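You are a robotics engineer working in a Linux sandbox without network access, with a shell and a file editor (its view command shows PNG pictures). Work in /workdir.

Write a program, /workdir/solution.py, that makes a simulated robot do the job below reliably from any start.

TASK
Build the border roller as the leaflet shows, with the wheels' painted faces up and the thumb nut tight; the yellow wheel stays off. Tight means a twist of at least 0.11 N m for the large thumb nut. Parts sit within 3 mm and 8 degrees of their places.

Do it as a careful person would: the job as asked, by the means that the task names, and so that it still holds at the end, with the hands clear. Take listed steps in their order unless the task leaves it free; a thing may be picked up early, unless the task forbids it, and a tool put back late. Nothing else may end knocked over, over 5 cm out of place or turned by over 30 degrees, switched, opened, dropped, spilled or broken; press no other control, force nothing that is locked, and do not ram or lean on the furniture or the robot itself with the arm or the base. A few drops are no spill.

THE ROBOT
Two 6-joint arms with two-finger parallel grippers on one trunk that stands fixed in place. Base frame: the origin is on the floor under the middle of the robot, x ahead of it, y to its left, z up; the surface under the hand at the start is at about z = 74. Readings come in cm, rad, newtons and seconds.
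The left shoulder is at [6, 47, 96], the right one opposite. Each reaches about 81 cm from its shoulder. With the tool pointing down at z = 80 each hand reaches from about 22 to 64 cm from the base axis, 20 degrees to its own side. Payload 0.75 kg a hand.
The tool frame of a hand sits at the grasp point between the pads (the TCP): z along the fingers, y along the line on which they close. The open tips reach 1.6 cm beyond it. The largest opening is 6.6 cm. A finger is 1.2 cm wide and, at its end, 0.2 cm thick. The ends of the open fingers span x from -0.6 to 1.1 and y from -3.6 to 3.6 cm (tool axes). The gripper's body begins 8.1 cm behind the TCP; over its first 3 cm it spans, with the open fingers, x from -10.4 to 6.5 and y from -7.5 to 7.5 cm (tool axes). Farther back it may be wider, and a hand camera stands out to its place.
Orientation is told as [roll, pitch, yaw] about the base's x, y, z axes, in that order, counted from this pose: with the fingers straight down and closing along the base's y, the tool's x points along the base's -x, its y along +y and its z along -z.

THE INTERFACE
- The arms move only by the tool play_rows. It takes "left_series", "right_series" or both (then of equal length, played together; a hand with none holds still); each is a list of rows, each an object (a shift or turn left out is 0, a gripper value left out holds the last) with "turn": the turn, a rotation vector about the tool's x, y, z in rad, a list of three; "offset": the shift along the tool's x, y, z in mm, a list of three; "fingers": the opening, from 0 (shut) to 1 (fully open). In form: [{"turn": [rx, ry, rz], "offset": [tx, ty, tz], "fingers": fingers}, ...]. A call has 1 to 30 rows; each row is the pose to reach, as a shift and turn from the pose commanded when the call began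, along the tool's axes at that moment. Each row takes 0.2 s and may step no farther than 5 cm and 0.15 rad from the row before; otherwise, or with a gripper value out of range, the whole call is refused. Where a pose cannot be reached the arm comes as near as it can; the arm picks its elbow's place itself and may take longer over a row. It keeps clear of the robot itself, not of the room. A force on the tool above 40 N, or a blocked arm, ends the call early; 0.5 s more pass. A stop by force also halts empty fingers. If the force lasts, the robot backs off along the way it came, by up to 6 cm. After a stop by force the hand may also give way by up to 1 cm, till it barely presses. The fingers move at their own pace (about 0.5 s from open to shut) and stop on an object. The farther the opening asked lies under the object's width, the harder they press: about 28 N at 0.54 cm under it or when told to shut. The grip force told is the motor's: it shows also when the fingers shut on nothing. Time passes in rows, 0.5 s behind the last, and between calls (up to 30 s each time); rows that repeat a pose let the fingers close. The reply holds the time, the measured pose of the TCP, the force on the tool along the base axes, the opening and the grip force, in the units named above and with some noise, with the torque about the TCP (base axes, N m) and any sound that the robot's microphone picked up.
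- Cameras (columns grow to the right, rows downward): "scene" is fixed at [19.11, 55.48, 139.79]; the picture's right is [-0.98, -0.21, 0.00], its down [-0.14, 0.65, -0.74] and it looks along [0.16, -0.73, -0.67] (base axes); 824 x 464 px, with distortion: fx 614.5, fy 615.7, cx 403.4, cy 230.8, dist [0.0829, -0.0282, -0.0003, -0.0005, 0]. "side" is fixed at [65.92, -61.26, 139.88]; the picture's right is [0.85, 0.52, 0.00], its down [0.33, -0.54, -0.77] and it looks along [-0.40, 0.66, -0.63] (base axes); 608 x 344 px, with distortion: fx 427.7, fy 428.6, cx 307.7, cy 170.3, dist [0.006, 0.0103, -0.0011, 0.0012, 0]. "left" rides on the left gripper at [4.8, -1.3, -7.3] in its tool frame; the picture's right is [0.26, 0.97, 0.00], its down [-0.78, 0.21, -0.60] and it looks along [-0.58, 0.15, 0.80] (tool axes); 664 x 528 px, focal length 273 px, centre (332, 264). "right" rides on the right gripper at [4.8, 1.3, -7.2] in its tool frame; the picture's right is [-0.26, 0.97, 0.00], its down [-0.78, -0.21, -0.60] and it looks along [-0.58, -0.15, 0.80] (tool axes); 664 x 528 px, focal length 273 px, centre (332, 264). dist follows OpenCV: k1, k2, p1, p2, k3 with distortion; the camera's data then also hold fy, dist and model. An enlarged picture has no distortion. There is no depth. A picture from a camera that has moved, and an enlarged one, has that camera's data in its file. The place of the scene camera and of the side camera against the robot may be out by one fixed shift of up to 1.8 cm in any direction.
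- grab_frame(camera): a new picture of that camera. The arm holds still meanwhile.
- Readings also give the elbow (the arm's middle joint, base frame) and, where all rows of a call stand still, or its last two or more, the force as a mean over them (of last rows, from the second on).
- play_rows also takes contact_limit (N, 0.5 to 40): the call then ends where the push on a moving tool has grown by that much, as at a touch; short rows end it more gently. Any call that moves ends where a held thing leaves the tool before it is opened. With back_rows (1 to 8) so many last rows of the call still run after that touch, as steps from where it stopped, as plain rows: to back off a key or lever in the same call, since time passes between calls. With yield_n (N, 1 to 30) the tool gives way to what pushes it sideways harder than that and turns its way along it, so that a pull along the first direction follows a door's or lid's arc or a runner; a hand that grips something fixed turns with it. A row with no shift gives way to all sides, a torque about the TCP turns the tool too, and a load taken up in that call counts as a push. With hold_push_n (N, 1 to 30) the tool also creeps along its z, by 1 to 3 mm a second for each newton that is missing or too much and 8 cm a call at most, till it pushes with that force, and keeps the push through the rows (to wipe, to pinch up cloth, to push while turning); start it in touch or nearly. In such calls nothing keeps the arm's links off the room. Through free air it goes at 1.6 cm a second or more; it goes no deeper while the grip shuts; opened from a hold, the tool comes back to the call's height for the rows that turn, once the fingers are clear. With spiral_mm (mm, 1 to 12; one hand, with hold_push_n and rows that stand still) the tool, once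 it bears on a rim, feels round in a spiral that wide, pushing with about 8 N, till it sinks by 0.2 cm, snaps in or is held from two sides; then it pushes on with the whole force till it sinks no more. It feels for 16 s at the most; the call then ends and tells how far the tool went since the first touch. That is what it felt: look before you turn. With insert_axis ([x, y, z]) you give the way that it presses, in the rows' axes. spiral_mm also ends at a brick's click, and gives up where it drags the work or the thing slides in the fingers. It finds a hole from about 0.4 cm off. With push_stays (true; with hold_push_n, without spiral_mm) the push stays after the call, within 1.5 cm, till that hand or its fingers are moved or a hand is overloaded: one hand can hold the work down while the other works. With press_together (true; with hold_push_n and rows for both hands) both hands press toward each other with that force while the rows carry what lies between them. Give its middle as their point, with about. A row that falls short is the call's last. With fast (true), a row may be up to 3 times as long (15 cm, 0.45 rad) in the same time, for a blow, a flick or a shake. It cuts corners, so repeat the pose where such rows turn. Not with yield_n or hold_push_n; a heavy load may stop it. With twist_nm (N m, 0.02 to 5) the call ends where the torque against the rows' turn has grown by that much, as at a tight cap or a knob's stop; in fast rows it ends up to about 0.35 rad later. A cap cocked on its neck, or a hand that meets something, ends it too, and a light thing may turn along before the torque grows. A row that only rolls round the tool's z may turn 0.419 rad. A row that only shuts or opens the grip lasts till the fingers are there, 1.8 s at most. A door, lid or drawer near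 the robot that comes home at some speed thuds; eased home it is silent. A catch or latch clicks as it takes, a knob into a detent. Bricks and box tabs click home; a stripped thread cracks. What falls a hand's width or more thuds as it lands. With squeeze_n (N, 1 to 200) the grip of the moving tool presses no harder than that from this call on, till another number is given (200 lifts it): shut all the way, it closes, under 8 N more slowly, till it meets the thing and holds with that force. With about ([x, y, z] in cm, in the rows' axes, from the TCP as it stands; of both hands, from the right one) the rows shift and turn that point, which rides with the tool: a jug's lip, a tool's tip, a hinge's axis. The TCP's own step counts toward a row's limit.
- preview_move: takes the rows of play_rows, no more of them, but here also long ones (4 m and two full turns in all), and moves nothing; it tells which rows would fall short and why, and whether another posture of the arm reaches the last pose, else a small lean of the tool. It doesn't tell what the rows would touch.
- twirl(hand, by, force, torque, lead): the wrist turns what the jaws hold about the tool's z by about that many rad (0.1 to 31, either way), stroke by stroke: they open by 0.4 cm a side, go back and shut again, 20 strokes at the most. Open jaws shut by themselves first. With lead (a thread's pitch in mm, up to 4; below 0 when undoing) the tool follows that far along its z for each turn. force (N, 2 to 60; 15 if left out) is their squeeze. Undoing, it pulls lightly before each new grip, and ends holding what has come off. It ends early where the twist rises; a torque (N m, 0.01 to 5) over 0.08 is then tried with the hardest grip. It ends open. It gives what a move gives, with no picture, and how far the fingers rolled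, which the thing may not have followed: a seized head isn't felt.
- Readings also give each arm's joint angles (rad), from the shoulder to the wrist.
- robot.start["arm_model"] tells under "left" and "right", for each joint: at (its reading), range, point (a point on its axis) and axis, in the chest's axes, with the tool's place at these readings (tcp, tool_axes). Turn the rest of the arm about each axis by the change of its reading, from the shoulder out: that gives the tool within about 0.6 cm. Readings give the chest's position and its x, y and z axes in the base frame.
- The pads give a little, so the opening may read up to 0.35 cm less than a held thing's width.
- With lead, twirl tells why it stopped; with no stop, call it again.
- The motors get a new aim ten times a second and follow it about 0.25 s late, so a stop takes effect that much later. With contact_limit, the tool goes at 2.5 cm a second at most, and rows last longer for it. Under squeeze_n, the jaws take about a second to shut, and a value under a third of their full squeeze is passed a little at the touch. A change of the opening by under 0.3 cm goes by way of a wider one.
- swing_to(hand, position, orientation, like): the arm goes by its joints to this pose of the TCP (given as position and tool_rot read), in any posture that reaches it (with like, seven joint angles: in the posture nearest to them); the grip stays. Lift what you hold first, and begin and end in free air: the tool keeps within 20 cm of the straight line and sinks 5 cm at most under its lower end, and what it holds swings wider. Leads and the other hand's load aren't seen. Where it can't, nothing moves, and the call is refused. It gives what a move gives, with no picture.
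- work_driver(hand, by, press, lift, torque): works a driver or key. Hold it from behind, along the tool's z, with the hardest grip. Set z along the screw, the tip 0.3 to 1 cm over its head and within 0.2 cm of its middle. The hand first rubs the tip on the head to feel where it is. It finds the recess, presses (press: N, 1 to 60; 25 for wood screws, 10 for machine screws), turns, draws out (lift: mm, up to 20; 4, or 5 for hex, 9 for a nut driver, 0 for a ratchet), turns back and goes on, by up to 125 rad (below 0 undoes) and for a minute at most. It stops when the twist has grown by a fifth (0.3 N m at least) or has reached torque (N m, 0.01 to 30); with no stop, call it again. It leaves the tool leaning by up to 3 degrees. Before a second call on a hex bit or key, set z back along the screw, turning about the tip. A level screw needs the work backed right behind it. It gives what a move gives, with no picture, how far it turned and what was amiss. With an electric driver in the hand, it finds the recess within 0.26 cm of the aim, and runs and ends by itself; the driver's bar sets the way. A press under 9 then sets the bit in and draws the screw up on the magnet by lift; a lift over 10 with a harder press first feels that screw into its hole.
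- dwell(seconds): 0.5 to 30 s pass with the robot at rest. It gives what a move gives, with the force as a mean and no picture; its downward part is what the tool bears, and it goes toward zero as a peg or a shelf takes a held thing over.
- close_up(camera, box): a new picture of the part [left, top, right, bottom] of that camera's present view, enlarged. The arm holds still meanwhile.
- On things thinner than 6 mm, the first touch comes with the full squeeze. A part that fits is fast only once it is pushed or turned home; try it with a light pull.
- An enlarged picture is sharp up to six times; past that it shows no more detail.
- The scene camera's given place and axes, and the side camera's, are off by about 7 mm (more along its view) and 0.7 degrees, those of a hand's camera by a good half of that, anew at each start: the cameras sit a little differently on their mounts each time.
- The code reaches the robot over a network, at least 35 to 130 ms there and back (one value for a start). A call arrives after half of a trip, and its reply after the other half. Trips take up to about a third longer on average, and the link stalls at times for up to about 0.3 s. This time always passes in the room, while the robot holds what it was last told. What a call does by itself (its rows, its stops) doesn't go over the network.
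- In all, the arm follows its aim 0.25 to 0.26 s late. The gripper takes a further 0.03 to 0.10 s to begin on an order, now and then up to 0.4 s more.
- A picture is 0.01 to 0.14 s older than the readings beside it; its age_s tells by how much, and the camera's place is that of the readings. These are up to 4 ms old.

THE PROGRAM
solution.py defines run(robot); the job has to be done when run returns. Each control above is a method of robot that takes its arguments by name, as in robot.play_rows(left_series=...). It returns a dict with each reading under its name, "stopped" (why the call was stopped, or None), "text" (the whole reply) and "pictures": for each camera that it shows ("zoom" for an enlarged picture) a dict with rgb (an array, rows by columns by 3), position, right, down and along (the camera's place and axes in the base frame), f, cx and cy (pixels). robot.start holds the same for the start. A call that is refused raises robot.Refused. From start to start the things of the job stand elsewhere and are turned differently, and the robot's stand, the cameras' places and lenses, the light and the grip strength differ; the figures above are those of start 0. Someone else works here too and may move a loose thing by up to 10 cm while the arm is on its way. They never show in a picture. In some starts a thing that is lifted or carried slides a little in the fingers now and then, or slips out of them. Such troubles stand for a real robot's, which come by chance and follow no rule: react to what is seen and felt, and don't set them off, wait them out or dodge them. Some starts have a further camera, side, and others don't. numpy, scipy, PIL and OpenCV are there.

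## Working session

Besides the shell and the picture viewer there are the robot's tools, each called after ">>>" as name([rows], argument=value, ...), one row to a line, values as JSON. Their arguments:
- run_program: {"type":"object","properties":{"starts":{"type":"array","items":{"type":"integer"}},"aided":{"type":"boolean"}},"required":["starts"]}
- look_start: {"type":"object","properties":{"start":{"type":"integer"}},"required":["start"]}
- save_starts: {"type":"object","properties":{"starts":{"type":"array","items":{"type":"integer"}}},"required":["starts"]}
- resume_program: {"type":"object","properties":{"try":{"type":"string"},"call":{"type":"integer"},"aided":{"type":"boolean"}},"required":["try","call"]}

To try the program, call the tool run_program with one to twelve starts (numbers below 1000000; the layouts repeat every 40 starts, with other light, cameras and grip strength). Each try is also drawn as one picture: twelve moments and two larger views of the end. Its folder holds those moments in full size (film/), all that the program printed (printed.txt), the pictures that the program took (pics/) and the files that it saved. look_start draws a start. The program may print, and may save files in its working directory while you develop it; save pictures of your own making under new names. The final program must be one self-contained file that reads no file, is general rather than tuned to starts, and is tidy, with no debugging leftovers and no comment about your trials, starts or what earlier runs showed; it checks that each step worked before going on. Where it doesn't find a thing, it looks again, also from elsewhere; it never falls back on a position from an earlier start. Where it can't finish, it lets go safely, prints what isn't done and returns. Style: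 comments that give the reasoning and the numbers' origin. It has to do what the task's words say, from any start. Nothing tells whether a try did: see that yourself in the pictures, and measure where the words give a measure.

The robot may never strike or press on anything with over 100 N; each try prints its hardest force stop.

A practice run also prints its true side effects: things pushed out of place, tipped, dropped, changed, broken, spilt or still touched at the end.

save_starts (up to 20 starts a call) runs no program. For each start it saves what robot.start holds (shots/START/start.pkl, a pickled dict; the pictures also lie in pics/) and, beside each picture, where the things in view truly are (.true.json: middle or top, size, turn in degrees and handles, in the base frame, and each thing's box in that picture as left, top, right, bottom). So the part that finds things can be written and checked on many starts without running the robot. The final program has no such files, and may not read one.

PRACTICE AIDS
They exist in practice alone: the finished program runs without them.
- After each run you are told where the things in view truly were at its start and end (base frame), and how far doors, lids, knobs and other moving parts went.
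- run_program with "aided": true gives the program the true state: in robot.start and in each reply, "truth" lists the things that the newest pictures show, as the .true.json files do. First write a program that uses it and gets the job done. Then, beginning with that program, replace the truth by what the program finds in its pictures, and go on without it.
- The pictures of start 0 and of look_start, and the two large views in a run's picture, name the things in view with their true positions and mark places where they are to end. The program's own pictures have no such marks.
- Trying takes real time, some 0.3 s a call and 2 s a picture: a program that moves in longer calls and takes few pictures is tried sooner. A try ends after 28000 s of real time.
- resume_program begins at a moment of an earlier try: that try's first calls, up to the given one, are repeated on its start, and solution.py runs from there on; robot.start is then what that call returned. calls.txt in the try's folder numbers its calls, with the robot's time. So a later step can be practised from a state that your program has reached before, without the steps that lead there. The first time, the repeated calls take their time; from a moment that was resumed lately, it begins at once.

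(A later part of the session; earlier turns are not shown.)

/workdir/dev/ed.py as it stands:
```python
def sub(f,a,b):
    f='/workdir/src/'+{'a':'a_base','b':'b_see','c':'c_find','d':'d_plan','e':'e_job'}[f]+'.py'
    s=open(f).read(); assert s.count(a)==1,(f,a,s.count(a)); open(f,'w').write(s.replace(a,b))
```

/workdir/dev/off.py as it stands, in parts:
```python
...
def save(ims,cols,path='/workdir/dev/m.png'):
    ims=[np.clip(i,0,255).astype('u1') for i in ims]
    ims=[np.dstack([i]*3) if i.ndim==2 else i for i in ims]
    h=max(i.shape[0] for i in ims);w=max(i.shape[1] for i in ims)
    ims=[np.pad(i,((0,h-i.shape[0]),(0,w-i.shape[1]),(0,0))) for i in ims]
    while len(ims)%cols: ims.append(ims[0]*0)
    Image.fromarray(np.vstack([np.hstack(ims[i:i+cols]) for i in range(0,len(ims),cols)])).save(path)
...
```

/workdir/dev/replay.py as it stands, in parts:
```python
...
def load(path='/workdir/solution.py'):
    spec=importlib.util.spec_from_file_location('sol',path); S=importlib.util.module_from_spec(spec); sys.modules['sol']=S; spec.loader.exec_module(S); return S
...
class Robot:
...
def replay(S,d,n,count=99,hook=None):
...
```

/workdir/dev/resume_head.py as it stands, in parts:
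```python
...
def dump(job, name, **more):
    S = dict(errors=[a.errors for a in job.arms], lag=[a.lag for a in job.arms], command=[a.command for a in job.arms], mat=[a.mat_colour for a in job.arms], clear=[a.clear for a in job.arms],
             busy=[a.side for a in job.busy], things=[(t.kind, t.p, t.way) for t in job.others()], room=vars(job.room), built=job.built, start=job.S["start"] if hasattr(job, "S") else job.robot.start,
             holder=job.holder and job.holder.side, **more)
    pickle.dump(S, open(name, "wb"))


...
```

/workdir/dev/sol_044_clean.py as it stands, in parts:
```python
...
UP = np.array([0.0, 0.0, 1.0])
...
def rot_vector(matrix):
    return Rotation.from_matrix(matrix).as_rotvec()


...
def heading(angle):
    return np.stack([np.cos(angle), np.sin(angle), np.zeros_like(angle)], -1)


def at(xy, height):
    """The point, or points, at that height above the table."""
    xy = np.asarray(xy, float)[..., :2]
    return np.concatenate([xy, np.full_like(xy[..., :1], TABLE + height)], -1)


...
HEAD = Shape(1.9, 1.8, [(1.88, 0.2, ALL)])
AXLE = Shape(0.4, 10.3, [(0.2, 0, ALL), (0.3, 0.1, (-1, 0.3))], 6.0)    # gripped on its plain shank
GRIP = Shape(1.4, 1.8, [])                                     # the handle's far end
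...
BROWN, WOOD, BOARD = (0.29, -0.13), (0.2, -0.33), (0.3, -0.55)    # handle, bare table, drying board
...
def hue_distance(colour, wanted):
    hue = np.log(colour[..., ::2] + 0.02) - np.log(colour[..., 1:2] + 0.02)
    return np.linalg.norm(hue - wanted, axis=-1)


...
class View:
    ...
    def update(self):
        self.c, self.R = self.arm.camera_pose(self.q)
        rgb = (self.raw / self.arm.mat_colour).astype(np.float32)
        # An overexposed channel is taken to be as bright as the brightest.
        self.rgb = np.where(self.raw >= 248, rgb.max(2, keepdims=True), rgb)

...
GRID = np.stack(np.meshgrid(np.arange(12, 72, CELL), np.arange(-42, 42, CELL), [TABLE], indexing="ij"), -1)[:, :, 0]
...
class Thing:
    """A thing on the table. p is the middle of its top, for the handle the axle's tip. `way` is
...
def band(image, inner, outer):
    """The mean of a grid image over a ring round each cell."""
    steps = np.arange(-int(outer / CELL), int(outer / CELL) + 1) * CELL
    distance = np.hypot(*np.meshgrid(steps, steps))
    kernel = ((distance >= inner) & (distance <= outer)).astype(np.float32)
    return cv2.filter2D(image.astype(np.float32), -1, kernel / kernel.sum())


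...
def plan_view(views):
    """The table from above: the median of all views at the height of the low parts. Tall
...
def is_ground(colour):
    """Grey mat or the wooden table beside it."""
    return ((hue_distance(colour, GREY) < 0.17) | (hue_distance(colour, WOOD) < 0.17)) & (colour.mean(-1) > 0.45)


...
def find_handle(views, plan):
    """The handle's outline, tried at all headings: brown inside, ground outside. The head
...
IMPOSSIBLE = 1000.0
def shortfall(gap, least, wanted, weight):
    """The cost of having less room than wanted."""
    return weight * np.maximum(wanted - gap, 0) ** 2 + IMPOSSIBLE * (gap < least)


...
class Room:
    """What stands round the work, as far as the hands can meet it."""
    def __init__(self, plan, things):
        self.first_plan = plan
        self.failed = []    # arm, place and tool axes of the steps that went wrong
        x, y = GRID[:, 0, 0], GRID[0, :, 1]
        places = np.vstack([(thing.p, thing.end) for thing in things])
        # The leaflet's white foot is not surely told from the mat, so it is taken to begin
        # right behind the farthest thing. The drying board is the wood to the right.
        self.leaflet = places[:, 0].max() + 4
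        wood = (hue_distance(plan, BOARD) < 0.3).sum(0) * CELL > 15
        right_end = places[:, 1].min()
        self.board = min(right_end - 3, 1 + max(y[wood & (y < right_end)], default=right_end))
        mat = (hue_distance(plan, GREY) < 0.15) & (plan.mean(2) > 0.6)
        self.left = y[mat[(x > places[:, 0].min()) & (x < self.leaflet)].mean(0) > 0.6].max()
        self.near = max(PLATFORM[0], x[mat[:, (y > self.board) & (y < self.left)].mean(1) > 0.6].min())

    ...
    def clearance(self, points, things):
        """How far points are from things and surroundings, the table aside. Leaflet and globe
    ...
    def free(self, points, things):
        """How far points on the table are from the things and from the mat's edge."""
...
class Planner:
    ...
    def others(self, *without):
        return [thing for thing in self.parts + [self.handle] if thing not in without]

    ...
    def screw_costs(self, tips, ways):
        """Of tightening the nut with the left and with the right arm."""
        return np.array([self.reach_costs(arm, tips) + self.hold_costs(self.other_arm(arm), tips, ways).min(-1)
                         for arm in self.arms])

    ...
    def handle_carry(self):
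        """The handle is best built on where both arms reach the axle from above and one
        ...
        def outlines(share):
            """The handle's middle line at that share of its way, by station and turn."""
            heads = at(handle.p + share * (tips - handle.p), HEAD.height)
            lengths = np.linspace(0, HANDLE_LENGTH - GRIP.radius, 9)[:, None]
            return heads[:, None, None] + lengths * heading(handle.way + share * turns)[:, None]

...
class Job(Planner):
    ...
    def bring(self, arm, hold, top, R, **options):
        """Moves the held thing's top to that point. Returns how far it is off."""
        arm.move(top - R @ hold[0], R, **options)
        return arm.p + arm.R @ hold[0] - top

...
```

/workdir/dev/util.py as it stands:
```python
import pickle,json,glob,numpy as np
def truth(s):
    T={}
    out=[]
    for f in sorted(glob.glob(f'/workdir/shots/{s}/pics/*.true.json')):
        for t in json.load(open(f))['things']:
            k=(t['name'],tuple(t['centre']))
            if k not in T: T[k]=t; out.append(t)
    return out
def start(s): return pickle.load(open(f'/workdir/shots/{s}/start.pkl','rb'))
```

```bash
cd /workdir; cp dev/sol_044_clean.py solution.py; ls runs | tail -4; ls runs/045*/pics runs/046*/pics
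```

```text
044_start337
044_start353
046_start320
047_start320
runs/046_start320/pics:
060_scene.json
060_scene.png
061_side.json
061_side.png
062_right.json
062_right.png
063_zoom.json
063_zoom.png
064_zoom.json
064_zoom.pngls: cannot access 'runs/045*/pics': No such file or directory
```

```bash
cd /workdir; python3 -c "
from PIL import Image; import glob
ps=sorted(glob.glob('runs/046_start320/pics/*zoom.png'))+glob.glob('runs/046_start320/pics/*right.png')+sorted(glob.glob('runs/047_start320/pics/*zoom.png'))+glob.glob('runs/047_start320/pics/*right.png')
s=Image.new('RGB',(1500,840))
for i,p in enumerate(ps): s.paste(Image.open(p).convert('RGB').resize((500,420)),(i%3*500,i//3*420))
s.save('dev/two.png')"
```

```text
(no output)
```

View /workdir/dev/two.png

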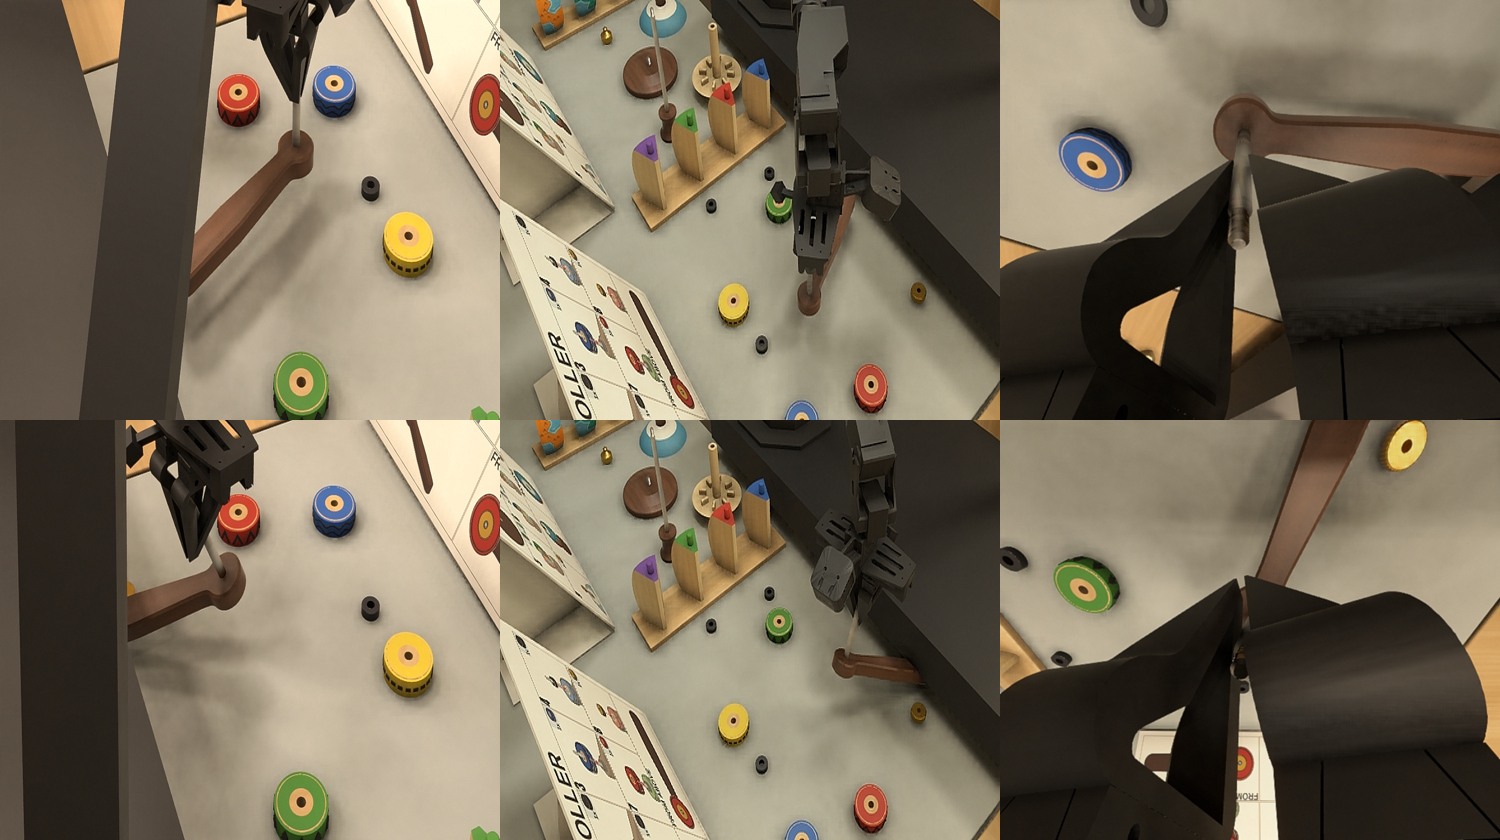

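```bash
cd /workdir; ls dev | tr '\n' ' '; echo; ls shots | tr '\n' ' '; echo; ls runs | grep -E '^0(3[89]|4)' | tr '\n' ' '; nproc; free -g | head -2; grep -l handle_carry dev/*.py
```

```text
a.txt arm0.py b.txt build.sh cal.pkl ed.py ex.py exp2.py exp3.py exp4.py exp5.py exp6.py exp7.py exp8.py exp9.py final.sh fit1.py gstat.py kin.py lastsheet.png lastsheet.py leaf0.png leaf1.png m.png m2.png m_scene0.png m_scene1.png mont.py off.py pic.py plans.pkl pnp.pkl pnp.py pp.py probe2.py probe3.py probe4.py rect.py replay.py resume_head.py run1.py run2.py run3.py run4.py s38.png s3840.png s40.png setbacks.png setbacksheet.py sol_025.py sol_027.py sol_030.py sol_032_clean.py sol_038_clean.py sol_041_clean.py sol_044_clean.py src_032 src_038 src_044 stacksheet.png stacksheet.py stacksheet039.png sum.sh sv3.png sv35.png t1.py t10.py t11.py t12.py t13.py t14.py t14a.txt t14b.txt t14m.py t15.py t16.py t17.py t18.py t19.py t2.py t20.py t21.py t22.py t23.py t24.py t25.py t26.py t27.py t28.py t29.py t3.py t30.py t31.py t32.py t33.py t34.py t35.py t36.py t37.py t4.py t40.py t41.py t42.py t43.py t44.py t45.py t5.py t6.py t7.py t8.py t9.py tips.pkl two.png util.py worlds.pkl zs.py 
0 1 10 11 12 13 14 15 16 17 18 19 2 20 21 22 23 24 25 26 27 273 28 29 3 30 31 32 320 33 34 35 36 37 38 39 4 5 6 7 8 9 
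038_start200 038_start201 038_start202 038_start203 038_start206 038_start207 038_start208 038_start210 038_start212 038_start213 038_start214 038_start215 039_start216 039_start217 039_start218 039_start219 039_start220 039_start222 039_start223 039_start224 039_start226 039_start228 039_start229 039_start230 040_start232 040_start234 040_start237 040_start239 040_start244 040_start245 040_start249 040_start251 040_start261 040_start265 040_start267 040_start271 041_start232 041_start273 041_start275 041_start276 041_start278 041_start280 041_start281 041_start283 041_start290 041_start293 041_start294 041_start296 043_start237 043_start249 043_start273 044_start313 044_start315 044_start316 044_start318 044_start320 044_start321 044_start327 044_start329 044_start331 044_start332 044_start337 044_start353 046_start320 047_start320 2
               total        used        free      shared  buff/cache   available
Mem:               3           0           3           0           0           3
dev/exp6.py
dev/sol_025.py
dev/sol_027.py
dev/sol_030.py
dev/sol_032_clean.py
dev/sol_038_clean.py
dev/sol_041_clean.py
dev/sol_044_clean.py
dev/t14.py
dev/t32.py
dev/t45.py
```

```bash
cd /workdir; cat dev/t14.py; echo ------; cat dev/t32.py; echo -----; cat dev/off.py; ls -la dev/worlds.pkl dev/plans.pkl; ls shots/320/pics shots/5/pics
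```

```text
from off import *
import time
load_src(globals(),['a_base','b_see','c_find','d_plan'])
def desc(R): return f"{np.degrees(np.arctan2(-R[0, 1], R[1, 1])):.0f}/{np.degrees(np.arcsin(-R[2, 0])):.0f}"
def world(s):
    st=start(s);P=Planner([Arm(Fake(st),h) for h in('left','right')]);T=parts(s)
    for k,ts in T.items():
        for t in ts:
            if k=='handle':
                w=np.radians(t['yaw']);P.handle=Thing(k,np.array(t['centre'])-7.95*heading(w),w)
            else: P.parts.append(Thing(k,t['centre']))
    r=Room.__new__(Room);pl=np.vstack([(t.p,t.end) for t in P.others()])
    r.leaflet=pl[:,0].max()+4;b=[t for t in truth(s) if t['name']=='drying board']
    r.board=min(pl[:,1].min()-3,b[0]['centre'][1]+4.75 if b else -99);r.left=pl[:,1].max()+5;r.near=max(17.5,pl[:,0].min()-4)
    r.failed=[];P.room=r;return P
def sim(P,s):
    o=[f'{s} n={len(P.parts)} h={P.handle.p[:2].round()} {np.degrees(P.handle.way):.0f}'];t0=time.time()
    for k in range(3):
        c=P.handle_carry()
        if c is None: o.append(f'stay({P.stay:.0f})');break
        P.handle.way+=rot_vector(c.put_R@c.pick_R.T)[2];P.handle.p=c.spot
        o.append(f'MOVE({P.stay:.0f}>{c.cost:.0f}) {c.arm.side[0]}{desc(c.pick_R)} to {c.spot[:2].round()} {np.degrees(wrap(P.handle.way)):.0f}')
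    n=0
    while P.built<7 and n<14:
        n+=1
        if not any(p.kind==ORDER[P.built] for p in P.parts): o.append('missing');P.built+=1;continue
        c=P.next_carry();o.append(f'{c.thing.kind[:2]}{">" if c.spot is not None else ":"}{c.arm.side[0]}{desc(c.pick_R).split("/")[1]}({c.cost:.0f})')
        if c.spot is None: P.parts.remove(c.thing);P.built+=1
        else: c.thing.p=c.spot
    print(*o,f'{time.time()-t0:.0f}s',flush=True)
if __name__=='__main__':
    for s in map(int,sys.argv[1:]): sim(world(s),s)
------
from t14 import *
def simt(P,s,kind,lie,rng):
    part=[p for p in P.parts if p.kind==kind][0];P.parts.remove(part)
    sp=P.spots(SHAPES[kind].radius+.3,P.others());sp=sp[np.linalg.norm(sp[:,:2]-part.p[:2],axis=1)<12]
    part=Thing(kind,sp[rng.integers(len(sp))],rng.uniform(-3,3),lie);P.parts.append(part);P.built=ORDER.index(kind)
    o=[f'{s} {kind} {lie} {part.p[:2].round()} d={flat_distance(part.p,P.handle.p):.0f}'];t0=time.time()
    for n in range(8):
        c=P.next_carry();o.append(f'{part.lie[:4]}{"~" if c.tips else ">" if c.spot is not None else ":"}{c.arm.side[0]}{desc(c.pick_R).split("/")[1]}({c.cost:.0f})')
        if c.spot is None or c.cost>=1000: break
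        top=c.put_R@c.pick_R.T@(-UP if part.lie=='flipped' else UP if part.lie=='upright' else heading(part.way))
        P.parts.remove(part)
        part=Thing(kind,c.spot,np.arctan2(top[1],top[0])*(abs(top[2])<.5),'upright' if top[2]>.5 else 'flipped' if top[2]<-.5 else 'on edge');P.parts.append(part)
    print(*o,f'{time.time()-t0:.0f}s',flush=True)
for s in map(int,sys.argv[1:]):
    rng=np.random.default_rng(s)
    P=world(s);c=P.handle_carry()
    if c: P.handle.way+=rot_vector(c.put_R@c.pick_R.T)[2];P.handle.p=c.spot
    keep=list(P.parts)
    for kind,lie in(('nut','flipped'),('nut','on edge'),('blue','flipped'),('spacer','on edge')):
        P.parts=[p for p in keep if kind!='nut' or p.kind in('nut','yellow')];simt(P,s,kind,lie,rng)
-----
"""offline harness: load the sources and a recorded survey"""
import sys,pickle,glob,numpy as np
sys.path.insert(0,'/workdir/dev')
from PIL import Image
from util import truth,start
np.set_printoptions(precision=2,suppress=True,linewidth=200)
def load_src(g,names):
    for n in names: exec(compile(open(f'/workdir/src/{n}.py').read(),n,'exec'),g)
class Fake:
    def __init__(s,st): s.start=st
def survey(g,s,run='009'):
    st,out=pickle.load(open(f'/workdir/runs/{run}_start{s}/survey.pkl','rb'))
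    arms={h:g['Arm'](Fake(st),h) for h in('left','right')}
    views=[]
    for h,q,p in out:
        arms[h].q=q;views.append(g['View'](p,arms[h]))
    for a in arms.values(): g['learn_camera'](a,[v for v in views if v.arm is a])
    for v in views: v.update()
    return arms,views
STARTS=[3,4,9,13,18,22,27,31,33,35,36,37]
def parts(s):
    T=truth(s%40);P={}
    for t in T:
        n=t['name'];k={'black spacer':'spacer','blue wave wheel':'blue','green tree wheel':'green','red hill wheel':'red','yellow road wheel':'yellow','large thumb nut':'nut','roller handle':'handle'}.get(n)
        if k: P.setdefault(k,[]).append(t)
    return P
def save(ims,cols,path='/workdir/dev/m.png'):
    ims=[np.clip(i,0,255).astype('u1') for i in ims]
    ims=[np.dstack([i]*3) if i.ndim==2 else i for i in ims]
    h=max(i.shape[0] for i in ims);w=max(i.shape[1] for i in ims)
    ims=[np.pad(i,((0,h-i.shape[0]),(0,w-i.shape[1]),(0,0))) for i in ims]
    while len(ims)%cols: ims.append(ims[0]*0)
    Image.fromarray(np.vstack([np.hstack(ims[i:i+cols]) for i in range(0,len(ims),cols)])).save(path)
def resurvey(g,run,n=1,quiet=True):
    """replays survey n of a run folder up to the plan view"""
    g['say']=(lambda *a:None) if quiet else print
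    st,out=pickle.load(open(f'/workdir/runs/{run}/survey{n}.pkl','rb'))
    arms={h:g['Arm'](Fake(st),h) for h in('left','right')}
    import re
    L=[l for l in open(f'/workdir/runs/{run}/dev.txt') if 'errors' in l][2*n-2:2*n]
    for a,l in zip(arms.values(),L):
        v=np.array(re.findall(r'-?\d+\.\d*',l.split('errors')[1]),float);a.errors=np.r_[v[:6]/57.3,v[6:9]/10,v[9:]/57.3]
    views=[]
    for h,q,p in out:
        arms[h].q=q;views.append(g['View'](p,arms[h]))
    for a in arms.values(): g['learn_camera'](a,[v for v in views if v.arm is a])
    for v in views: v.update()
    return arms,views
def fits_of(g,run,callers):
    """yields (view, shape, centre, reach, rise, tilt, axis, caller, picture path) of a run's recorded fits"""
    LOG,VIEWS,FITS=pickle.load(open(f'/workdir/runs/{run}/log.pkl','rb'))
    pics=sorted((p for p in glob.glob(f'/workdir/runs/{run}/pics/*.png') if '/000_' not in p),key=lambda p:int(p.split('/')[-1].split('_')[0]))
    assert len(pics)==len(VIEWS),(len(pics),len(VIEWS))
    for n,shape,centre,reach,rise,tilt,axis,caller in FITS:
        if caller not in callers: continue
        side,c,R,f,middle,mat,p,TR=VIEWS[n]
        v=g['View'].__new__(g['View']);v.c,v.R,v.f,v.middle,v.number=c,R,f,middle,n
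        v.raw=np.array(Image.open(pics[n]).convert('RGB'));rgb=(v.raw/mat).astype('f4');v.rgb=np.where(v.raw>=248,rgb.max(2,keepdims=True),rgb)
        class A: pass
        v.arm=A();v.arm.mat_colour=mat;v.arm.p,v.arm.R=p,TR
        yield v,g['Shape'](*shape),centre,reach,rise,tilt,axis,caller,pics[n]
-rw-r--r-- 1 agent agent 30998817 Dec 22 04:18 dev/plans.pkl
-rw-r--r-- 1 agent agent 18155307 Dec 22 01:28 dev/worlds.pkl
shots/320/pics:
000_left.json
000_left.png
000_left.true.json
000_right.json
000_right.png
000_right.true.json
000_scene.json
000_scene.png
000_scene.true.json
000_side.json
000_side.png
000_side.true.json

shots/5/pics:
000_left.json
000_left.png
000_left.true.json
000_right.json
000_right.png
000_right.true.json
000_scene.json
000_scene.png
000_scene.true.json
000_side.json
000_side.png
000_side.true.json
```

>>> save_starts(starts=[200,201,202,203,206,207,208,210,212,213,214,215,216,217,218,219,220,222,223,224])

```text
shots/200: start.pkl, pics/000_scene.true.json, pics/000_right.true.json, pics/000_left.true.json, pics/000_side.true.json
shots/201: start.pkl, pics/000_scene.true.json, pics/000_right.true.json, pics/000_left.true.json, pics/000_side.true.json
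shots/202: start.pkl, pics/000_scene.true.json, pics/000_right.true.json, pics/000_left.true.json, pics/000_side.true.json
shots/203: start.pkl, pics/000_scene.true.json, pics/000_right.true.json, pics/000_left.true.json, pics/000_side.true.json
shots/206: start.pkl, pics/000_scene.true.json, pics/000_right.true.json, pics/000_left.true.json, pics/000_side.true.json
shots/207: start.pkl, pics/000_scene.true.json, pics/000_right.true.json, pics/000_left.true.json, pics/000_side.true.json
shots/208: start.pkl, pics/000_scene.true.json, pics/000_right.true.json, pics/000_left.true.json, pics/000_side.true.json
shots/210: start.pkl, pics/000_scene.true.json, pics/000_right.true.json, pics/000_left.true.json, pics/000_side.true.json
shots/212: start.pkl, pics/000_scene.true.json, pics/000_right.true.json, pics/000_left.true.json, pics/000_side.true.json
shots/213: start.pkl, pics/000_scene.true.json, pics/000_right.true.json, pics/000_left.true.json, pics/000_side.true.json
shots/214: start.pkl, pics/000_scene.true.json, pics/000_right.true.json, pics/000_left.true.json, pics/000_side.true.json
shots/215: start.pkl, pics/000_scene.true.json, pics/000_right.true.json, pics/000_left.true.json, pics/000_side.true.json
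shots/216: start.pkl, pics/000_scene.true.json, pics/000_right.true.json, pics/000_left.true.json, pics/000_side.true.json
shots/217: start.pkl, pics/000_scene.true.json, pics/000_right.true.json, pics/000_left.true.json, pics/000_side.true.json
shots/218: start.pkl, pics/000_scene.true.json, pics/000_right.true.json, pics/000_left.true.json, pics/000_side.true.json
shots/219: start.pkl, pics/000_scene.true.json, pics/000_right.true.json, pics/000_left.true.json, pics/000_side.true.json
shots/220: start.pkl, pics/000_scene.true.json, pics/000_right.true.json, pics/000_left.true.json, pics/000_side.true.json
shots/222: start.pkl, pics/000_scene.true.json, pics/000_right.true.json, pics/000_left.true.json, pics/000_side.true.json
shots/223: start.pkl, pics/000_scene.true.json, pics/000_right.true.json, pics/000_left.true.json, pics/000_side.true.json
shots/224: start.pkl, pics/000_scene.true.json, pics/000_right.true.json, pics/000_left.true.json, pics/000_side.true.json
```

>>> save_starts(starts=[226,228,229,230,232,234,237,239,244,245,249,251,261,265,267,271,275,276,278,280])

```text
shots/226: start.pkl, pics/000_scene.true.json, pics/000_right.true.json, pics/000_left.true.json, pics/000_side.true.json
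shots/228: start.pkl, pics/000_scene.true.json, pics/000_right.true.json, pics/000_left.true.json, pics/000_side.true.json
shots/229: start.pkl, pics/000_scene.true.json, pics/000_right.true.json, pics/000_left.true.json, pics/000_side.true.json
shots/230: start.pkl, pics/000_scene.true.json, pics/000_right.true.json, pics/000_left.true.json, pics/000_side.true.json
shots/232: start.pkl, pics/000_scene.true.json, pics/000_right.true.json, pics/000_left.true.json, pics/000_side.true.json
shots/234: start.pkl, pics/000_scene.true.json, pics/000_right.true.json, pics/000_left.true.json, pics/000_side.true.json
shots/237: start.pkl, pics/000_scene.true.json, pics/000_right.true.json, pics/000_left.true.json, pics/000_side.true.json
shots/239: start.pkl, pics/000_scene.true.json, pics/000_right.true.json, pics/000_left.true.json, pics/000_side.true.json
shots/244: start.pkl, pics/000_scene.true.json, pics/000_right.true.json, pics/000_left.true.json, pics/000_side.true.json
shots/245: start.pkl, pics/000_scene.true.json, pics/000_right.true.json, pics/000_left.true.json, pics/000_side.true.json
shots/249: start.pkl, pics/000_scene.true.json, pics/000_right.true.json, pics/000_left.true.json, pics/000_side.true.json
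shots/251: start.pkl, pics/000_scene.true.json, pics/000_right.true.json, pics/000_left.true.json, pics/000_side.true.json
shots/261: start.pkl, pics/000_scene.true.json, pics/000_right.true.json, pics/000_left.true.json, pics/000_side.true.json
shots/265: start.pkl, pics/000_scene.true.json, pics/000_right.true.json, pics/000_left.true.json, pics/000_side.true.json
shots/267: start.pkl, pics/000_scene.true.json, pics/000_right.true.json, pics/000_left.true.json, pics/000_side.true.json
shots/271: start.pkl, pics/000_scene.true.json, pics/000_right.true.json, pics/000_left.true.json, pics/000_side.true.json
shots/275: start.pkl, pics/000_scene.true.json, pics/000_right.true.json, pics/000_left.true.json, pics/000_side.true.json
shots/276: start.pkl, pics/000_scene.true.json, pics/000_right.true.json, pics/000_left.true.json, pics/000_side.true.json
shots/278: start.pkl, pics/000_scene.true.json, pics/000_right.true.json, pics/000_left.true.json, pics/000_side.true.json
shots/280: start.pkl, pics/000_scene.true.json, pics/000_right.true.json, pics/000_left.true.json, pics/000_side.true.json
```

>>> save_starts(starts=[281,283,290,293,294,296,313,315,316,318,321,327,329,331,332,337,353])

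```text
shots/281: start.pkl, pics/000_scene.true.json, pics/000_right.true.json, pics/000_left.true.json, pics/000_side.true.json
shots/283: start.pkl, pics/000_scene.true.json, pics/000_right.true.json, pics/000_left.true.json, pics/000_side.true.json
shots/290: start.pkl, pics/000_scene.true.json, pics/000_right.true.json, pics/000_left.true.json, pics/000_side.true.json
shots/293: start.pkl, pics/000_scene.true.json, pics/000_right.true.json, pics/000_left.true.json, pics/000_side.true.json
shots/294: start.pkl, pics/000_scene.true.json, pics/000_right.true.json, pics/000_left.true.json, pics/000_side.true.json
shots/296: start.pkl, pics/000_scene.true.json, pics/000_right.true.json, pics/000_left.true.json, pics/000_side.true.json
shots/313: start.pkl, pics/000_scene.true.json, pics/000_right.true.json, pics/000_left.true.json, pics/000_side.true.json
shots/315: start.pkl, pics/000_scene.true.json, pics/000_right.true.json, pics/000_left.true.json, pics/000_side.true.json
shots/316: start.pkl, pics/000_scene.true.json, pics/000_right.true.json, pics/000_left.true.json, pics/000_side.true.json
shots/318: start.pkl, pics/000_scene.true.json, pics/000_right.true.json, pics/000_left.true.json, pics/000_side.true.json
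shots/321: start.pkl, pics/000_scene.true.json, pics/000_right.true.json, pics/000_left.true.json, pics/000_side.true.json
shots/327: start.pkl, pics/000_scene.true.json, pics/000_right.true.json, pics/000_left.true.json, pics/000_side.true.json
shots/329: start.pkl, pics/000_scene.true.json, pics/000_right.true.json, pics/000_left.true.json, pics/000_side.true.json
shots/331: start.pkl, pics/000_scene.true.json, pics/000_right.true.json, pics/000_left.true.json, pics/000_side.true.json
shots/332: start.pkl, pics/000_scene.true.json, pics/000_right.true.json, pics/000_left.true.json, pics/000_side.true.json
shots/337: start.pkl, pics/000_scene.true.json, pics/000_right.true.json, pics/000_left.true.json, pics/000_side.true.json
shots/353: start.pkl, pics/000_scene.true.json, pics/000_right.true.json, pics/000_left.true.json, pics/000_side.true.json
```

```bash
cd /workdir; mkdir -p dev/cache; cat > dev/mkcache.py <<'EOF'
import sys,os; sys.path.insert(0,'dev')
from replay import *
S=load('/workdir/dev/sol_044_clean.py')
ds=[os.path.basename(d) for d in sorted(glob.glob('runs/0*')) if os.path.basename(d)[:3] in('038','039','040','041','044')]
for d in ds[int(sys.argv[1])::2]:
    n=int(d.split('start')[1]); out=[]
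    try:
        for job,views in replay(S,d,n,2):
            out.append(dict(things=[(t.kind,t.p.copy(),t.way) for t in job.others()],room={k:v for k,v in vars(job.room).items() if k not in('first_plan','failed')},
                plan=S.plan_view(views).astype('f2'),errors=[a.errors.copy() for a in job.arms],mat=[a.mat_colour for a in job.arms],clear=[a.clear.astype('u1') for a in job.arms],names=[v.name for v in views],q=[v.q for v in views]))
    except Exception as e: print(d,'ERR',repr(e))
    pickle.dump(out,open(f'dev/cache/{d}.pkl','wb')); print(d,len(out),flush=True)
EOF
export OMP_NUM_THREADS=1 OPENBLAS_NUM_THREADS=1; (python3 dev/mkcache.py 0 > dev/a.txt 2>&1 &) ; timeout 570 python3 dev/mkcache.py 1 > dev/b.txt 2>&1; cat dev/a.txt dev/b.txt | wc -l; grep ERR dev/a.txt dev/b.txt
```

```text
42
```

```bash
cd /workdir; sed -i "s|    n=int(d.split('start')\[1\]); out=\[\]|    n=int(d.split('start')[1]); out=[]\n    if os.path.exists(f'dev/cache/{d}.pkl'): continue|" dev/mkcache.py; export OMP_NUM_THREADS=1 OPENBLAS_NUM_THREADS=1; timeout 570 python3 dev/mkcache.py 1 >> dev/b.txt 2>&1; sleep 5; ls dev/cache | wc -l; grep ERR dev/a.txt dev/b.txt; pgrep -f mkcache
cat > dev/t46.py <<'EOF'
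import sys,os; sys.path.insert(0,'/workdir/dev')
from replay import *
def job_of(S,d,k=0):
    w=pickle.load(open(f'/workdir/dev/cache/{d}.pkl','rb'))[k]
    job=S.Job(Robot(int(d.split('start')[1])))
    for a,e,m,c in zip(job.arms,w['errors'],w['mat'],w['clear']): a.errors,a.mat_colour,a.clear=e,m,c.astype('f4')
    ts=[S.Thing(kind,p,way) for kind,p,way in w['things']]; job.parts,job.handle=ts[:-1],ts[-1]
    job.room=S.Room.__new__(S.Room); vars(job.room).update(w['room'],failed=[],first_plan=w['plan'].astype('f4'))
    return job,w
def names(): return sorted((os.path.basename(p)[:-4] for p in glob.glob('/workdir/dev/cache/*.pkl')),key=lambda d:(int(d.split('start')[1])%40,d))
def sweep(S,job,c):
    turn=S.rot_vector(c.put_R@c.pick_R.T)[2]; h=job.handle; sh=np.linspace(0,1,21)
    ends=S.at(h.p+sh[:,None]*(c.spot-h.p),5)+16.4*S.heading(h.way+sh*turn)
    r=job.room
    return turn,(ends[:,0]-17.5-1.4),((r.leaflet-ends[:,0])*.81+5*.59-1.4),(ends[:,1]-r.board+.23*5-1.4)
if __name__=='__main__':
    S=load(sys.argv[1])
    for d in names()[int(sys.argv[2])::2]:
        job,w=job_of(S,d); o=[f"{int(d.split('start')[1])%40:2d} {d[9:]} h={job.handle.p[:2].round()} {np.degrees(job.handle.way):.0f}"]
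        for k in range(3):
            c=job.handle_carry()
            if c is None: o.append(f'stay({job.screw_costs(job.handle.p,job.handle.way).min():.0f})'); break
            t,pl,le,bo=sweep(S,job,c)
            o.append(f"MOVE({c.cost:.0f}) {c.arm.side[0]} to {c.spot[:2].round()} turn {np.degrees(t):.0f} platform {pl[0]:.1f}>{pl.min():.1f} leaflet {le.min():.1f} board {bo.min():.1f}")
            job.handle.way+=t; job.handle.p=c.spot
        print(*o,flush=True)
EOF
```

```text
60
```

```bash
cd /workdir; export OMP_NUM_THREADS=1 OPENBLAS_NUM_THREADS=1; (python3 dev/t46.py dev/sol_044_clean.py 0 > dev/a.txt 2>&1 &) ; timeout 570 python3 dev/t46.py dev/sol_044_clean.py 1 > dev/b.txt 2>&1; sleep 15; cat dev/a.txt dev/b.txt | sort -n | sed 's/  */ /g; s/\. / /g; s/\.\]/]/g' | tee dev/carry_old.txt | cut -c1-200
```

```text
 0 200 h=[38 -2] -156 MOVE(48) r to [26 -4] turn -120 platform 3.9>-0.8 leaflet 20.5 board 21.2 stay(0)
 0 280 h=[38 -2] -156 MOVE(47) r to [26 -4] turn -120 platform 3.9>-0.8 leaflet 20.6 board 21.1 stay(0)
 0 320 h=[38 -2] -156 MOVE(48) r to [26 -4] turn -120 platform 3.9>-0.8 leaflet 20.6 board 21.2 stay(0)
 1 201 h=[37 -1] -168 MOVE(40) l to [26 2] turn 90 platform 1.9>1.5 leaflet 18.1 board 10.0 stay(0)
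 1 281 h=[37 -1] -168 MOVE(40) l to [26 2] turn 90 platform 1.9>1.5 leaflet 18.2 board 10.0 stay(0)
 1 321 h=[37 -1] -168 MOVE(40) l to [26 2] turn 90 platform 1.9>1.5 leaflet 18.2 board 10.0 stay(0)
 2 202 h=[33 -6] 132 MOVE(18) r to [26 0] turn -45 platform 3.5>3.5 leaflet 19.7 board 27.5 stay(2)
 3 203 h=[51 20] -174 MOVE(52) l to [32 0] turn -105 platform 15.6>11.1 leaflet 17.9 board 37.0 stay(1)
 3 283 h=[51 20] -174 MOVE(51) l to [32 0] turn -105 platform 15.6>11.1 leaflet 17.9 board 36.9 stay(1)
 4 244 h=[ 48 -10] -168 MOVE(36) r to [30 0] turn 75 platform 13.5>9.5 leaflet 23.8 board 17.1 stay(1)
 5 245 h=[44 21] 78 MOVE(84) l to [34 2] turn 0 platform 28.7>18.5 leaflet 4.8 board 38.2 stay(7)
 6 206 h=[30 3] 78 stay(2)
 7 207 h=[ 45 -16] 153 MOVE(48) r to [30 2] turn 120 platform 11.5>4.7 leaflet 25.2 board 17.5 stay(0)
 7 327 h=[ 45 -16] 153 MOVE(48) r to [30 2] turn 120 platform 11.5>4.7 leaflet 25.3 board 17.3 stay(0)
 8 208 h=[25 -6] -96 MOVE(25) r to [24 2] turn 30 platform 4.4>4.4 leaflet 21.8 board 3.0 stay(0)
 9 249 h=[57 11] 177 MOVE(89) l to [34 0] turn -120 platform 21.9>18.6 leaflet 20.3 board 28.2 stay(2)
 9 329 h=[57 11] 177 MOVE(87) l to [34 0] turn -120 platform 21.9>18.6 leaflet 20.3 board 28.4 stay(2)
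10 210 h=[ 47 -10] -159 MOVE(37) r to [30 -2] turn 75 platform 13.0>11.1 leaflet 24.0 board 14.5 stay(1)
10 290 h=[47 -9] -159 MOVE(37) r to [30 -2] turn 75 platform 13.0>11.1 leaflet 24.0 board 14.4 stay(1)
11 251 h=[53 8] -180 MOVE(69) l to [34 0] turn -120 platform 18.1>15.4 leaflet 19.9 board 23.6 stay(2)
11 331 h=[53 8] -180 MOVE(69) l to [34 0] turn -120 platform 18.1>15.4 leaflet 19.9 board 23.0 stay(2)
12 212 h=[40 6] -144 MOVE(27) l to [28 2] turn 105 platform 8.0>8.0 leaflet 14.5 board 8.0 stay(1)
12 332 h=[40 6] -144 MOVE(27) l to [28 2] turn 105 platform 7.8>7.8 leaflet 14.5 board 8.2 stay(1)
13 213 h=[26 4] -9 MOVE(26) l to [26 2] turn -30 platform 23.5>19.8 leaflet 15.3 board 16.2 stay(1)
13 293 h=[26 4] -9 MOVE(25) l to [26 2] turn -30 platform 23.3>19.8 leaflet 15.5 board 16.4 stay(1)
14 214 h=[54 -1] -168 MOVE(51) r to [30 0] turn 75 platform 19.5>10.2 leaflet 21.8 board 13.2 stay(1)
14 294 h=[54 -1] -168 MOVE(51) r to [30 0] turn 75 platform 19.5>10.2 leaflet 21.7 board 13.2 stay(1)
15 215 h=[36 7] -75 MOVE(41) l to [34 0] turn 30 platform 21.3>21.3 leaflet 17.1 board 13.0 stay(2)
16 216 h=[48 -3] -153 MOVE(46) l to [30 0] turn 60 platform 14.9>10.2 leaflet 23.3 board 14.1 stay(1)
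16 296 h=[49 -3] -153 MOVE(46) l to [30 0] turn 60 platform 15.1>10.2 leaflet 23.1 board 13.9 stay(1)
17 217 h=[39 7] -159 MOVE(36) l to [24 4] turn 120 platform 4.4>4.4 leaflet 15.6 board 5.3 stay(2)
17 337 h=[38 7] -159 MOVE(36) l to [24 4] turn 120 platform 4.2>4.2 leaflet 15.6 board 5.3 stay(2)
18 218 h=[36 -3] -165 MOVE(38) r to [26 0] turn 90 platform 0.9>0.8 leaflet 18.1 board 12.6 stay(0)
19 219 h=[40 -0] -159 MOVE(30) l to [26 0] turn 75 platform 6.0>5.1 leaflet 26.9 board 8.9 stay(1)
20 220 h=[39 0] 150 MOVE(26) r to [24 2] turn -75 platform 5.9>5.5 leaflet 27.1 board 24.0 stay(1)
21 261 h=[47 4] -171 MOVE(72) l to [30 4] turn 90 platform 11.5>9.4 leaflet 26.1 board 7.3 MOVE(47) l to [30 0] turn 120 platform 13.7>13.7 leaflet 14.9 board 7.6 stay(1)
22 222 h=[38 -2] -156 MOVE(37) r to [26 -2] turn 105 platform 4.3>4.3 leaflet 14.0 board 11.9 stay(1)
23 223 h=[37 2] -108 MOVE(40) l to [34 0] turn 15 platform 13.2>13.2 leaflet 18.2 board 9.4 stay(2)
24 224 h=[36 6] -159 MOVE(25) l to [26 4] turn 75 platform 1.8>1.7 leaflet 25.0 board 8.0 stay(1)
25 265 h=[49 0] -165 MOVE(54) l to [30 0] turn 75 platform 14.3>10.5 leaflet 25.6 board 9.2 stay(1)
26 226 h=[45 5] -162 MOVE(33) l to [30 2] turn -105 platform 10.1>4.8 leaflet 26.5 board 20.5 stay(1)
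27 267 h=[35 4] 90 MOVE(49) l to [26 2] turn -30 platform 15.7>15.3 leaflet 15.7 board 46.4 stay(1)
28 228 h=[36 7] -147 MOVE(24) l to [26 0] turn 120 platform 3.1>3.1 leaflet 12.3 board 7.3 stay(1)
29 229 h=[43 4] -141 MOVE(38) l to [26 2] turn 60 platform 11.0>9.5 leaflet 26.0 board 10.5 stay(0)
30 230 h=[48 4] 168 MOVE(76) l to [26 -2] turn 105 platform 13.3>5.6 leaflet 19.5 board 7.7 stay(3)
31 271 h=[35 -3] -102 MOVE(64) l to [34 0] turn 0 platform 12.3>11.7 leaflet 19.7 board 6.3 stay(2)
32 232 h=[39 12] -120 MOVE(47) l to [26 0] turn 90 platform 11.5>11.5 leaflet 13.2 board 10.5 stay(1)
32 232 h=[39 12] -120 MOVE(48) l to [26 0] turn 90 platform 11.5>11.5 leaflet 13.1 board 10.3 stay(1)
33 273 h=[44 9] -93 MOVE(47) l to [30 2] turn 0 platform 23.8>10.2 leaflet 21.2 board 10.4 stay(0)
33 313 h=[44 8] -93 MOVE(46) l to [30 2] turn 0 platform 23.8>10.2 leaflet 21.2 board 10.6 stay(0)
33 353 h=[43 9] -90 MOVE(45) l to [30 2] turn 0 platform 24.1>11.1 leaflet 20.9 board 10.6 stay(0)
34 234 h=[43 -0] -174 MOVE(27) r to [26 0] turn 90 platform 8.2>5.4 leaflet 26.2 board 8.3 stay(1)
35 275 h=[58 -3] 81 MOVE(90) r to [ 48 -14] turn 45 platform 41.7>19.5 leaflet 4.8 board 33.6 stay(0)
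35 315 h=[57 -3] 78 MOVE(80) l to [30 -2] turn -105 platform 41.9>25.7 leaflet 4.7 board 24.9 stay(6)
36 276 h=[36 5] -126 MOVE(78) l to [26 2] turn 45 platform 7.1>7.1 leaflet 20.8 board 11.4 stay(0)
36 316 h=[36 5] -126 MOVE(106) l to [26 2] turn 45 platform 7.1>7.1 leaflet 20.9 board 10.6 stay(0)
37 237 h=[52 15] -144 MOVE(49) l to [34 0] turn -120 platform 20.2>9.2 leaflet 23.1 board 19.9 stay(1)
38 278 h=[42 17] -90 MOVE(30) l to [24 2] turn 15 platform 23.1>9.3 leaflet 12.3 board 11.7 stay(0)
38 318 h=[42 17] -90 MOVE(30) l to [24 2] turn 15 platform 23.1>9.3 leaflet 12.3 board 11.7 stay(0)
39 239 h=[42 4] -168 MOVE(32) l to [26 0] turn 90 platform 6.9>5.4 leaflet 24.3 board 8.9 stay(1)
```

```bash
cd /workdir; for f in runs/0[2-4]*/printed.txt; do grep -H -v "roller is built" $f; done | sed 's/.*printed.txt://' | sed 's/\[.*\]//' | cut -c1-110 | sort | uniq -c | sort -rn | head -40; grep -l "handle" runs/0[2-4]*/printed.txt | tr '\n' ' '
```

```text
     32 Looking again: the handle is not where it was.
     18 Looking again: the spacer part is not where or as it was.
     18 Looking again: the fingers did not close on the part.
     15 Looking again: dropped.
     13 Looking again: the handle's far end is not where it was.
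     12 Looking again: the nut is not on the axle.
     11 Looking again: the fingers cannot get at the spacer part.
      9 Looking again: the spacer part is not to be seen.
      9 Looking again: the part does not sit well in the fingers.
      8 Looking again: the spacer part is not where it was.
      6 Looking again: the left arm was stopped: stopped in row 7 (left hand): the held thing left the tool; the comma
      5 spacer ))
      5 Looking again: the left arm did not arrive (stopped in row 8 (left hand): the held thing left the tool; the co
      5 Looking again: the left arm did not arrive (stopped in row 7 (left hand): the held thing left the tool; the co
      4 Not done: putting on the spacer part, putting on the red part, putting on the nut part, tightening the nut.
      4 Looking again: the right arm was stopped: stopped in row 7 (right hand): the held thing left the tool; the com
      4 Looking again: the nut part is not where or as it was.
      4 Looking again: the nut part is not where it was.
      3 right_tool_rot: 
      3 right_position: 
      3 right_moment: 
      3 right_joint angles: 
      3 right_ft_force: 
      3 right_elbow: 
      3 red ))
      3 left_tool_rot: 
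      3 left_position: 
      3 left_moment: 
      3 left_joint angles: 
      3 left_ft_force: 
      3 left_elbow: 
      3 green tilt given 9.0 moved 0.6 
      3 green tilt given 7.0 moved 0.1 
      3 chest position: 
      3 chest axes: 
      3 blue ))
      3 Not done: putting on the nut part, tightening the nut.
      3 Looking again: the right arm did not arrive (stopped in row 7 (right hand): the held thing left the tool; the 
      3 Looking again: the fingers slipped off the nut.
      2 right_grasp_force: 22.5
runs/020_start38/printed.txt runs/020_start5/printed.txt runs/021_start2/printed.txt runs/027_start77/printed.txt runs/027_start78/printed.txt runs/039_start222/printed.txt runs/044_start320/printed.txt 
```

```bash
cd /workdir/dev; cat > /tmp/e1.py <<'EOF'
import sys; sys.path.insert(0,'/workdir/dev')
from ed import sub
sub('d','''PLATFORM = 17.5, 10.5   # the front edge and the height of the robot's platform, as preview_move keeps them
''','''HANDLE_LIFT = 4.5       # the handle travels low, but over the parts even when the arm sags
''')
sub('a','''TABLE = 74.0
''','''TABLE = 74.0
PLATFORM = 17.5, 10.5                    # the front and the height of the robot's own, as preview_move keeps them
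''')
sub('d','''        costs += shortfall(room.free(outlines(1), parts).min(-1) - HEAD.radius, 0.5, 2, 3)
        for share in (0.25, 0.5, 0.75):
            costs += IMPOSSIBLE * (room.clearance(outlines(share), []).min(-1) < HEAD.radius)
''','''        costs += shortfall(room.free(outlines(1), parts).min(-1) - HEAD.radius, 0.5, 2, 3)
        # As it turns, its far end swings out. It should keep 3 cm off the surroundings, or what it has now.
        gaps = [room.clearance(outlines(share) + HANDLE_LIFT * UP, []).min(-1) - GRIP.radius
                for share in np.linspace(0, 1, 9)]
        wanted = min(3, gaps[0].min())
        costs += shortfall(np.min(gaps, axis=0), wanted - 1, wanted, 10)
''')
sub('d','''        return best if best.cost < stay else None''','''        return best if best.cost < min(stay, IMPOSSIBLE) else None''')
sub('e','''        """Sets the load down. The handle travels low, but over the parts even when the arm sags."""
''','')
sub('e','''            self.bring(arm, hold, at(arm.p + arm.R @ hold[0], AXLE.height + 4.5), arm.R, pace=1.0)
            self.bring(arm, hold, top + 4.5 * UP, R, pace=1.5)''','''            self.bring(arm, hold, at(arm.p + arm.R @ hold[0], AXLE.height + HANDLE_LIFT), arm.R, pace=1.0)
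            self.bring(arm, hold, top + HANDLE_LIFT * UP, R, pace=1.5)''')
sub('c','''def find_handle(views, plan):
    """The handle's outline, tried at all headings: brown inside, ground outside. The head
    counts by being anything but ground, since wheels may cover it."""
    brown = ((hue_distance(plan, BROWN) < 0.19) & (plan.mean(2) < 0.75)).astype(np.float32)
    ground = is_ground(plan) * (1 - brown)
    head = band(1 - ground, 1.2, 1.9)
''','''def find_handle(views, plan, leaflet):
    """The handle's outline, tried at all headings: brown inside, ground outside. The head
    counts by being anything but ground, since wheels may cover it. What the platform hides
    counts a little less than a fit, and the handle printed on the leaflet not at all."""
    hidden = GRID[..., 0] < PLATFORM[0] + 1
    brown = (hue_distance(plan, BROWN) < 0.19) & (plan.mean(2) < 0.75) & (GRID[..., 0] < leaflet)
    ground = is_ground(plan) & ~brown
    head = band(~ground & ~hidden, 1.2, 1.9)
    brown, ground = (np.where(hidden, 0.7, image).astype(np.float32) for image in (brown, ground))
''')
sub('c','''        score = (cv2.filter2D(brown, -1, inner / inner.sum(), borderType=cv2.BORDER_CONSTANT)
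                 * cv2.filter2D(ground, -1, outer / outer.sum(), borderType=cv2.BORDER_CONSTANT) * (1 + head) / 2)
''','''        score = (cv2.filter2D(brown, -1, inner / inner.sum(), borderType=cv2.BORDER_REPLICATE)
                 * cv2.filter2D(ground, -1, outer / outer.sum(), borderType=cv2.BORDER_REPLICATE) * (1 + head) / 2)
''')
sub('e','''        handle = find_handle(views, plan)
''','''        handle = find_handle(views, plan, self.room.leaflet + 3 if self.room else np.inf)
''')
EOF
python3 /tmp/e1.py; cat final.sh build.sh; cd ..; dev/final.sh; cp solution.py dev/cand.py;  cp dev/sol_044_clean.py solution.py
export OMP_NUM_THREADS=1 OPENBLAS_NUM_THREADS=1; (python3 dev/t46.py dev/cand.py 0 > dev/a.txt 2>&1 &) ; timeout 570 python3 dev/t46.py dev/cand.py 1 > dev/b.txt 2>&1; sleep 20; cat dev/a.txt dev/b.txt | sort -n | sed 's/  */ /g; s/\. / /g; s/\.\]/]/g' > dev/carry_new.txt; diff dev/carry_old.txt dev/carry_new.txt
```

```text
#!/bin/bash
# final.sh : clean build
cd /workdir; cat src/[a-e]_*.py | grep -v '#DEV' > solution.py; python3 -c "import ast;ast.parse(open('solution.py').read())"; python3 -m pyflakes solution.py 2>/dev/null
#!/bin/bash
# build.sh RUNFILE : dev build
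cd /workdir; cat src/a_base.py src/b_see.py src/c_find.py src/d_plan.py src/e_job.py $@ > solution.py; python3 -c "import ast;ast.parse(open('solution.py').read())"
1,6c1,6
<  0 200 h=[38 -2] -156 MOVE(48) r to [26 -4] turn -120 platform 3.9>-0.8 leaflet 20.5 board 21.2 stay(0)
<  0 280 h=[38 -2] -156 MOVE(47) r to [26 -4] turn -120 platform 3.9>-0.8 leaflet 20.6 board 21.1 stay(0)
<  0 320 h=[38 -2] -156 MOVE(48) r to [26 -4] turn -120 platform 3.9>-0.8 leaflet 20.6 board 21.2 stay(0)
<  1 201 h=[37 -1] -168 MOVE(40) l to [26 2] turn 90 platform 1.9>1.5 leaflet 18.1 board 10.0 stay(0)
<  1 281 h=[37 -1] -168 MOVE(40) l to [26 2] turn 90 platform 1.9>1.5 leaflet 18.2 board 10.0 stay(0)
<  1 321 h=[37 -1] -168 MOVE(40) l to [26 2] turn 90 platform 1.9>1.5 leaflet 18.2 board 10.0 stay(0)
---
>  0 200 h=[38 -2] -156 MOVE(50) r to [26 -4] turn 120 platform 3.9>3.9 leaflet 11.2 board 10.6 stay(2)
>  0 280 h=[38 -2] -156 MOVE(49) r to [26 -4] turn 120 platform 3.9>3.9 leaflet 11.2 board 10.5 stay(2)
>  0 320 h=[38 -2] -156 MOVE(50) r to [26 -4] turn 120 platform 3.9>3.9 leaflet 11.2 board 10.6 stay(2)
>  1 201 h=[37 -1] -168 MOVE(41) l to [28 2] turn 90 platform 1.9>1.7 leaflet 16.5 board 10.0 stay(0)
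>  1 281 h=[37 -1] -168 MOVE(41) l to [28 2] turn 90 platform 1.9>1.7 leaflet 16.6 board 10.0 stay(0)
>  1 321 h=[37 -1] -168 MOVE(41) l to [28 2] turn 90 platform 1.9>1.7 leaflet 16.6 board 10.0 stay(0)
```

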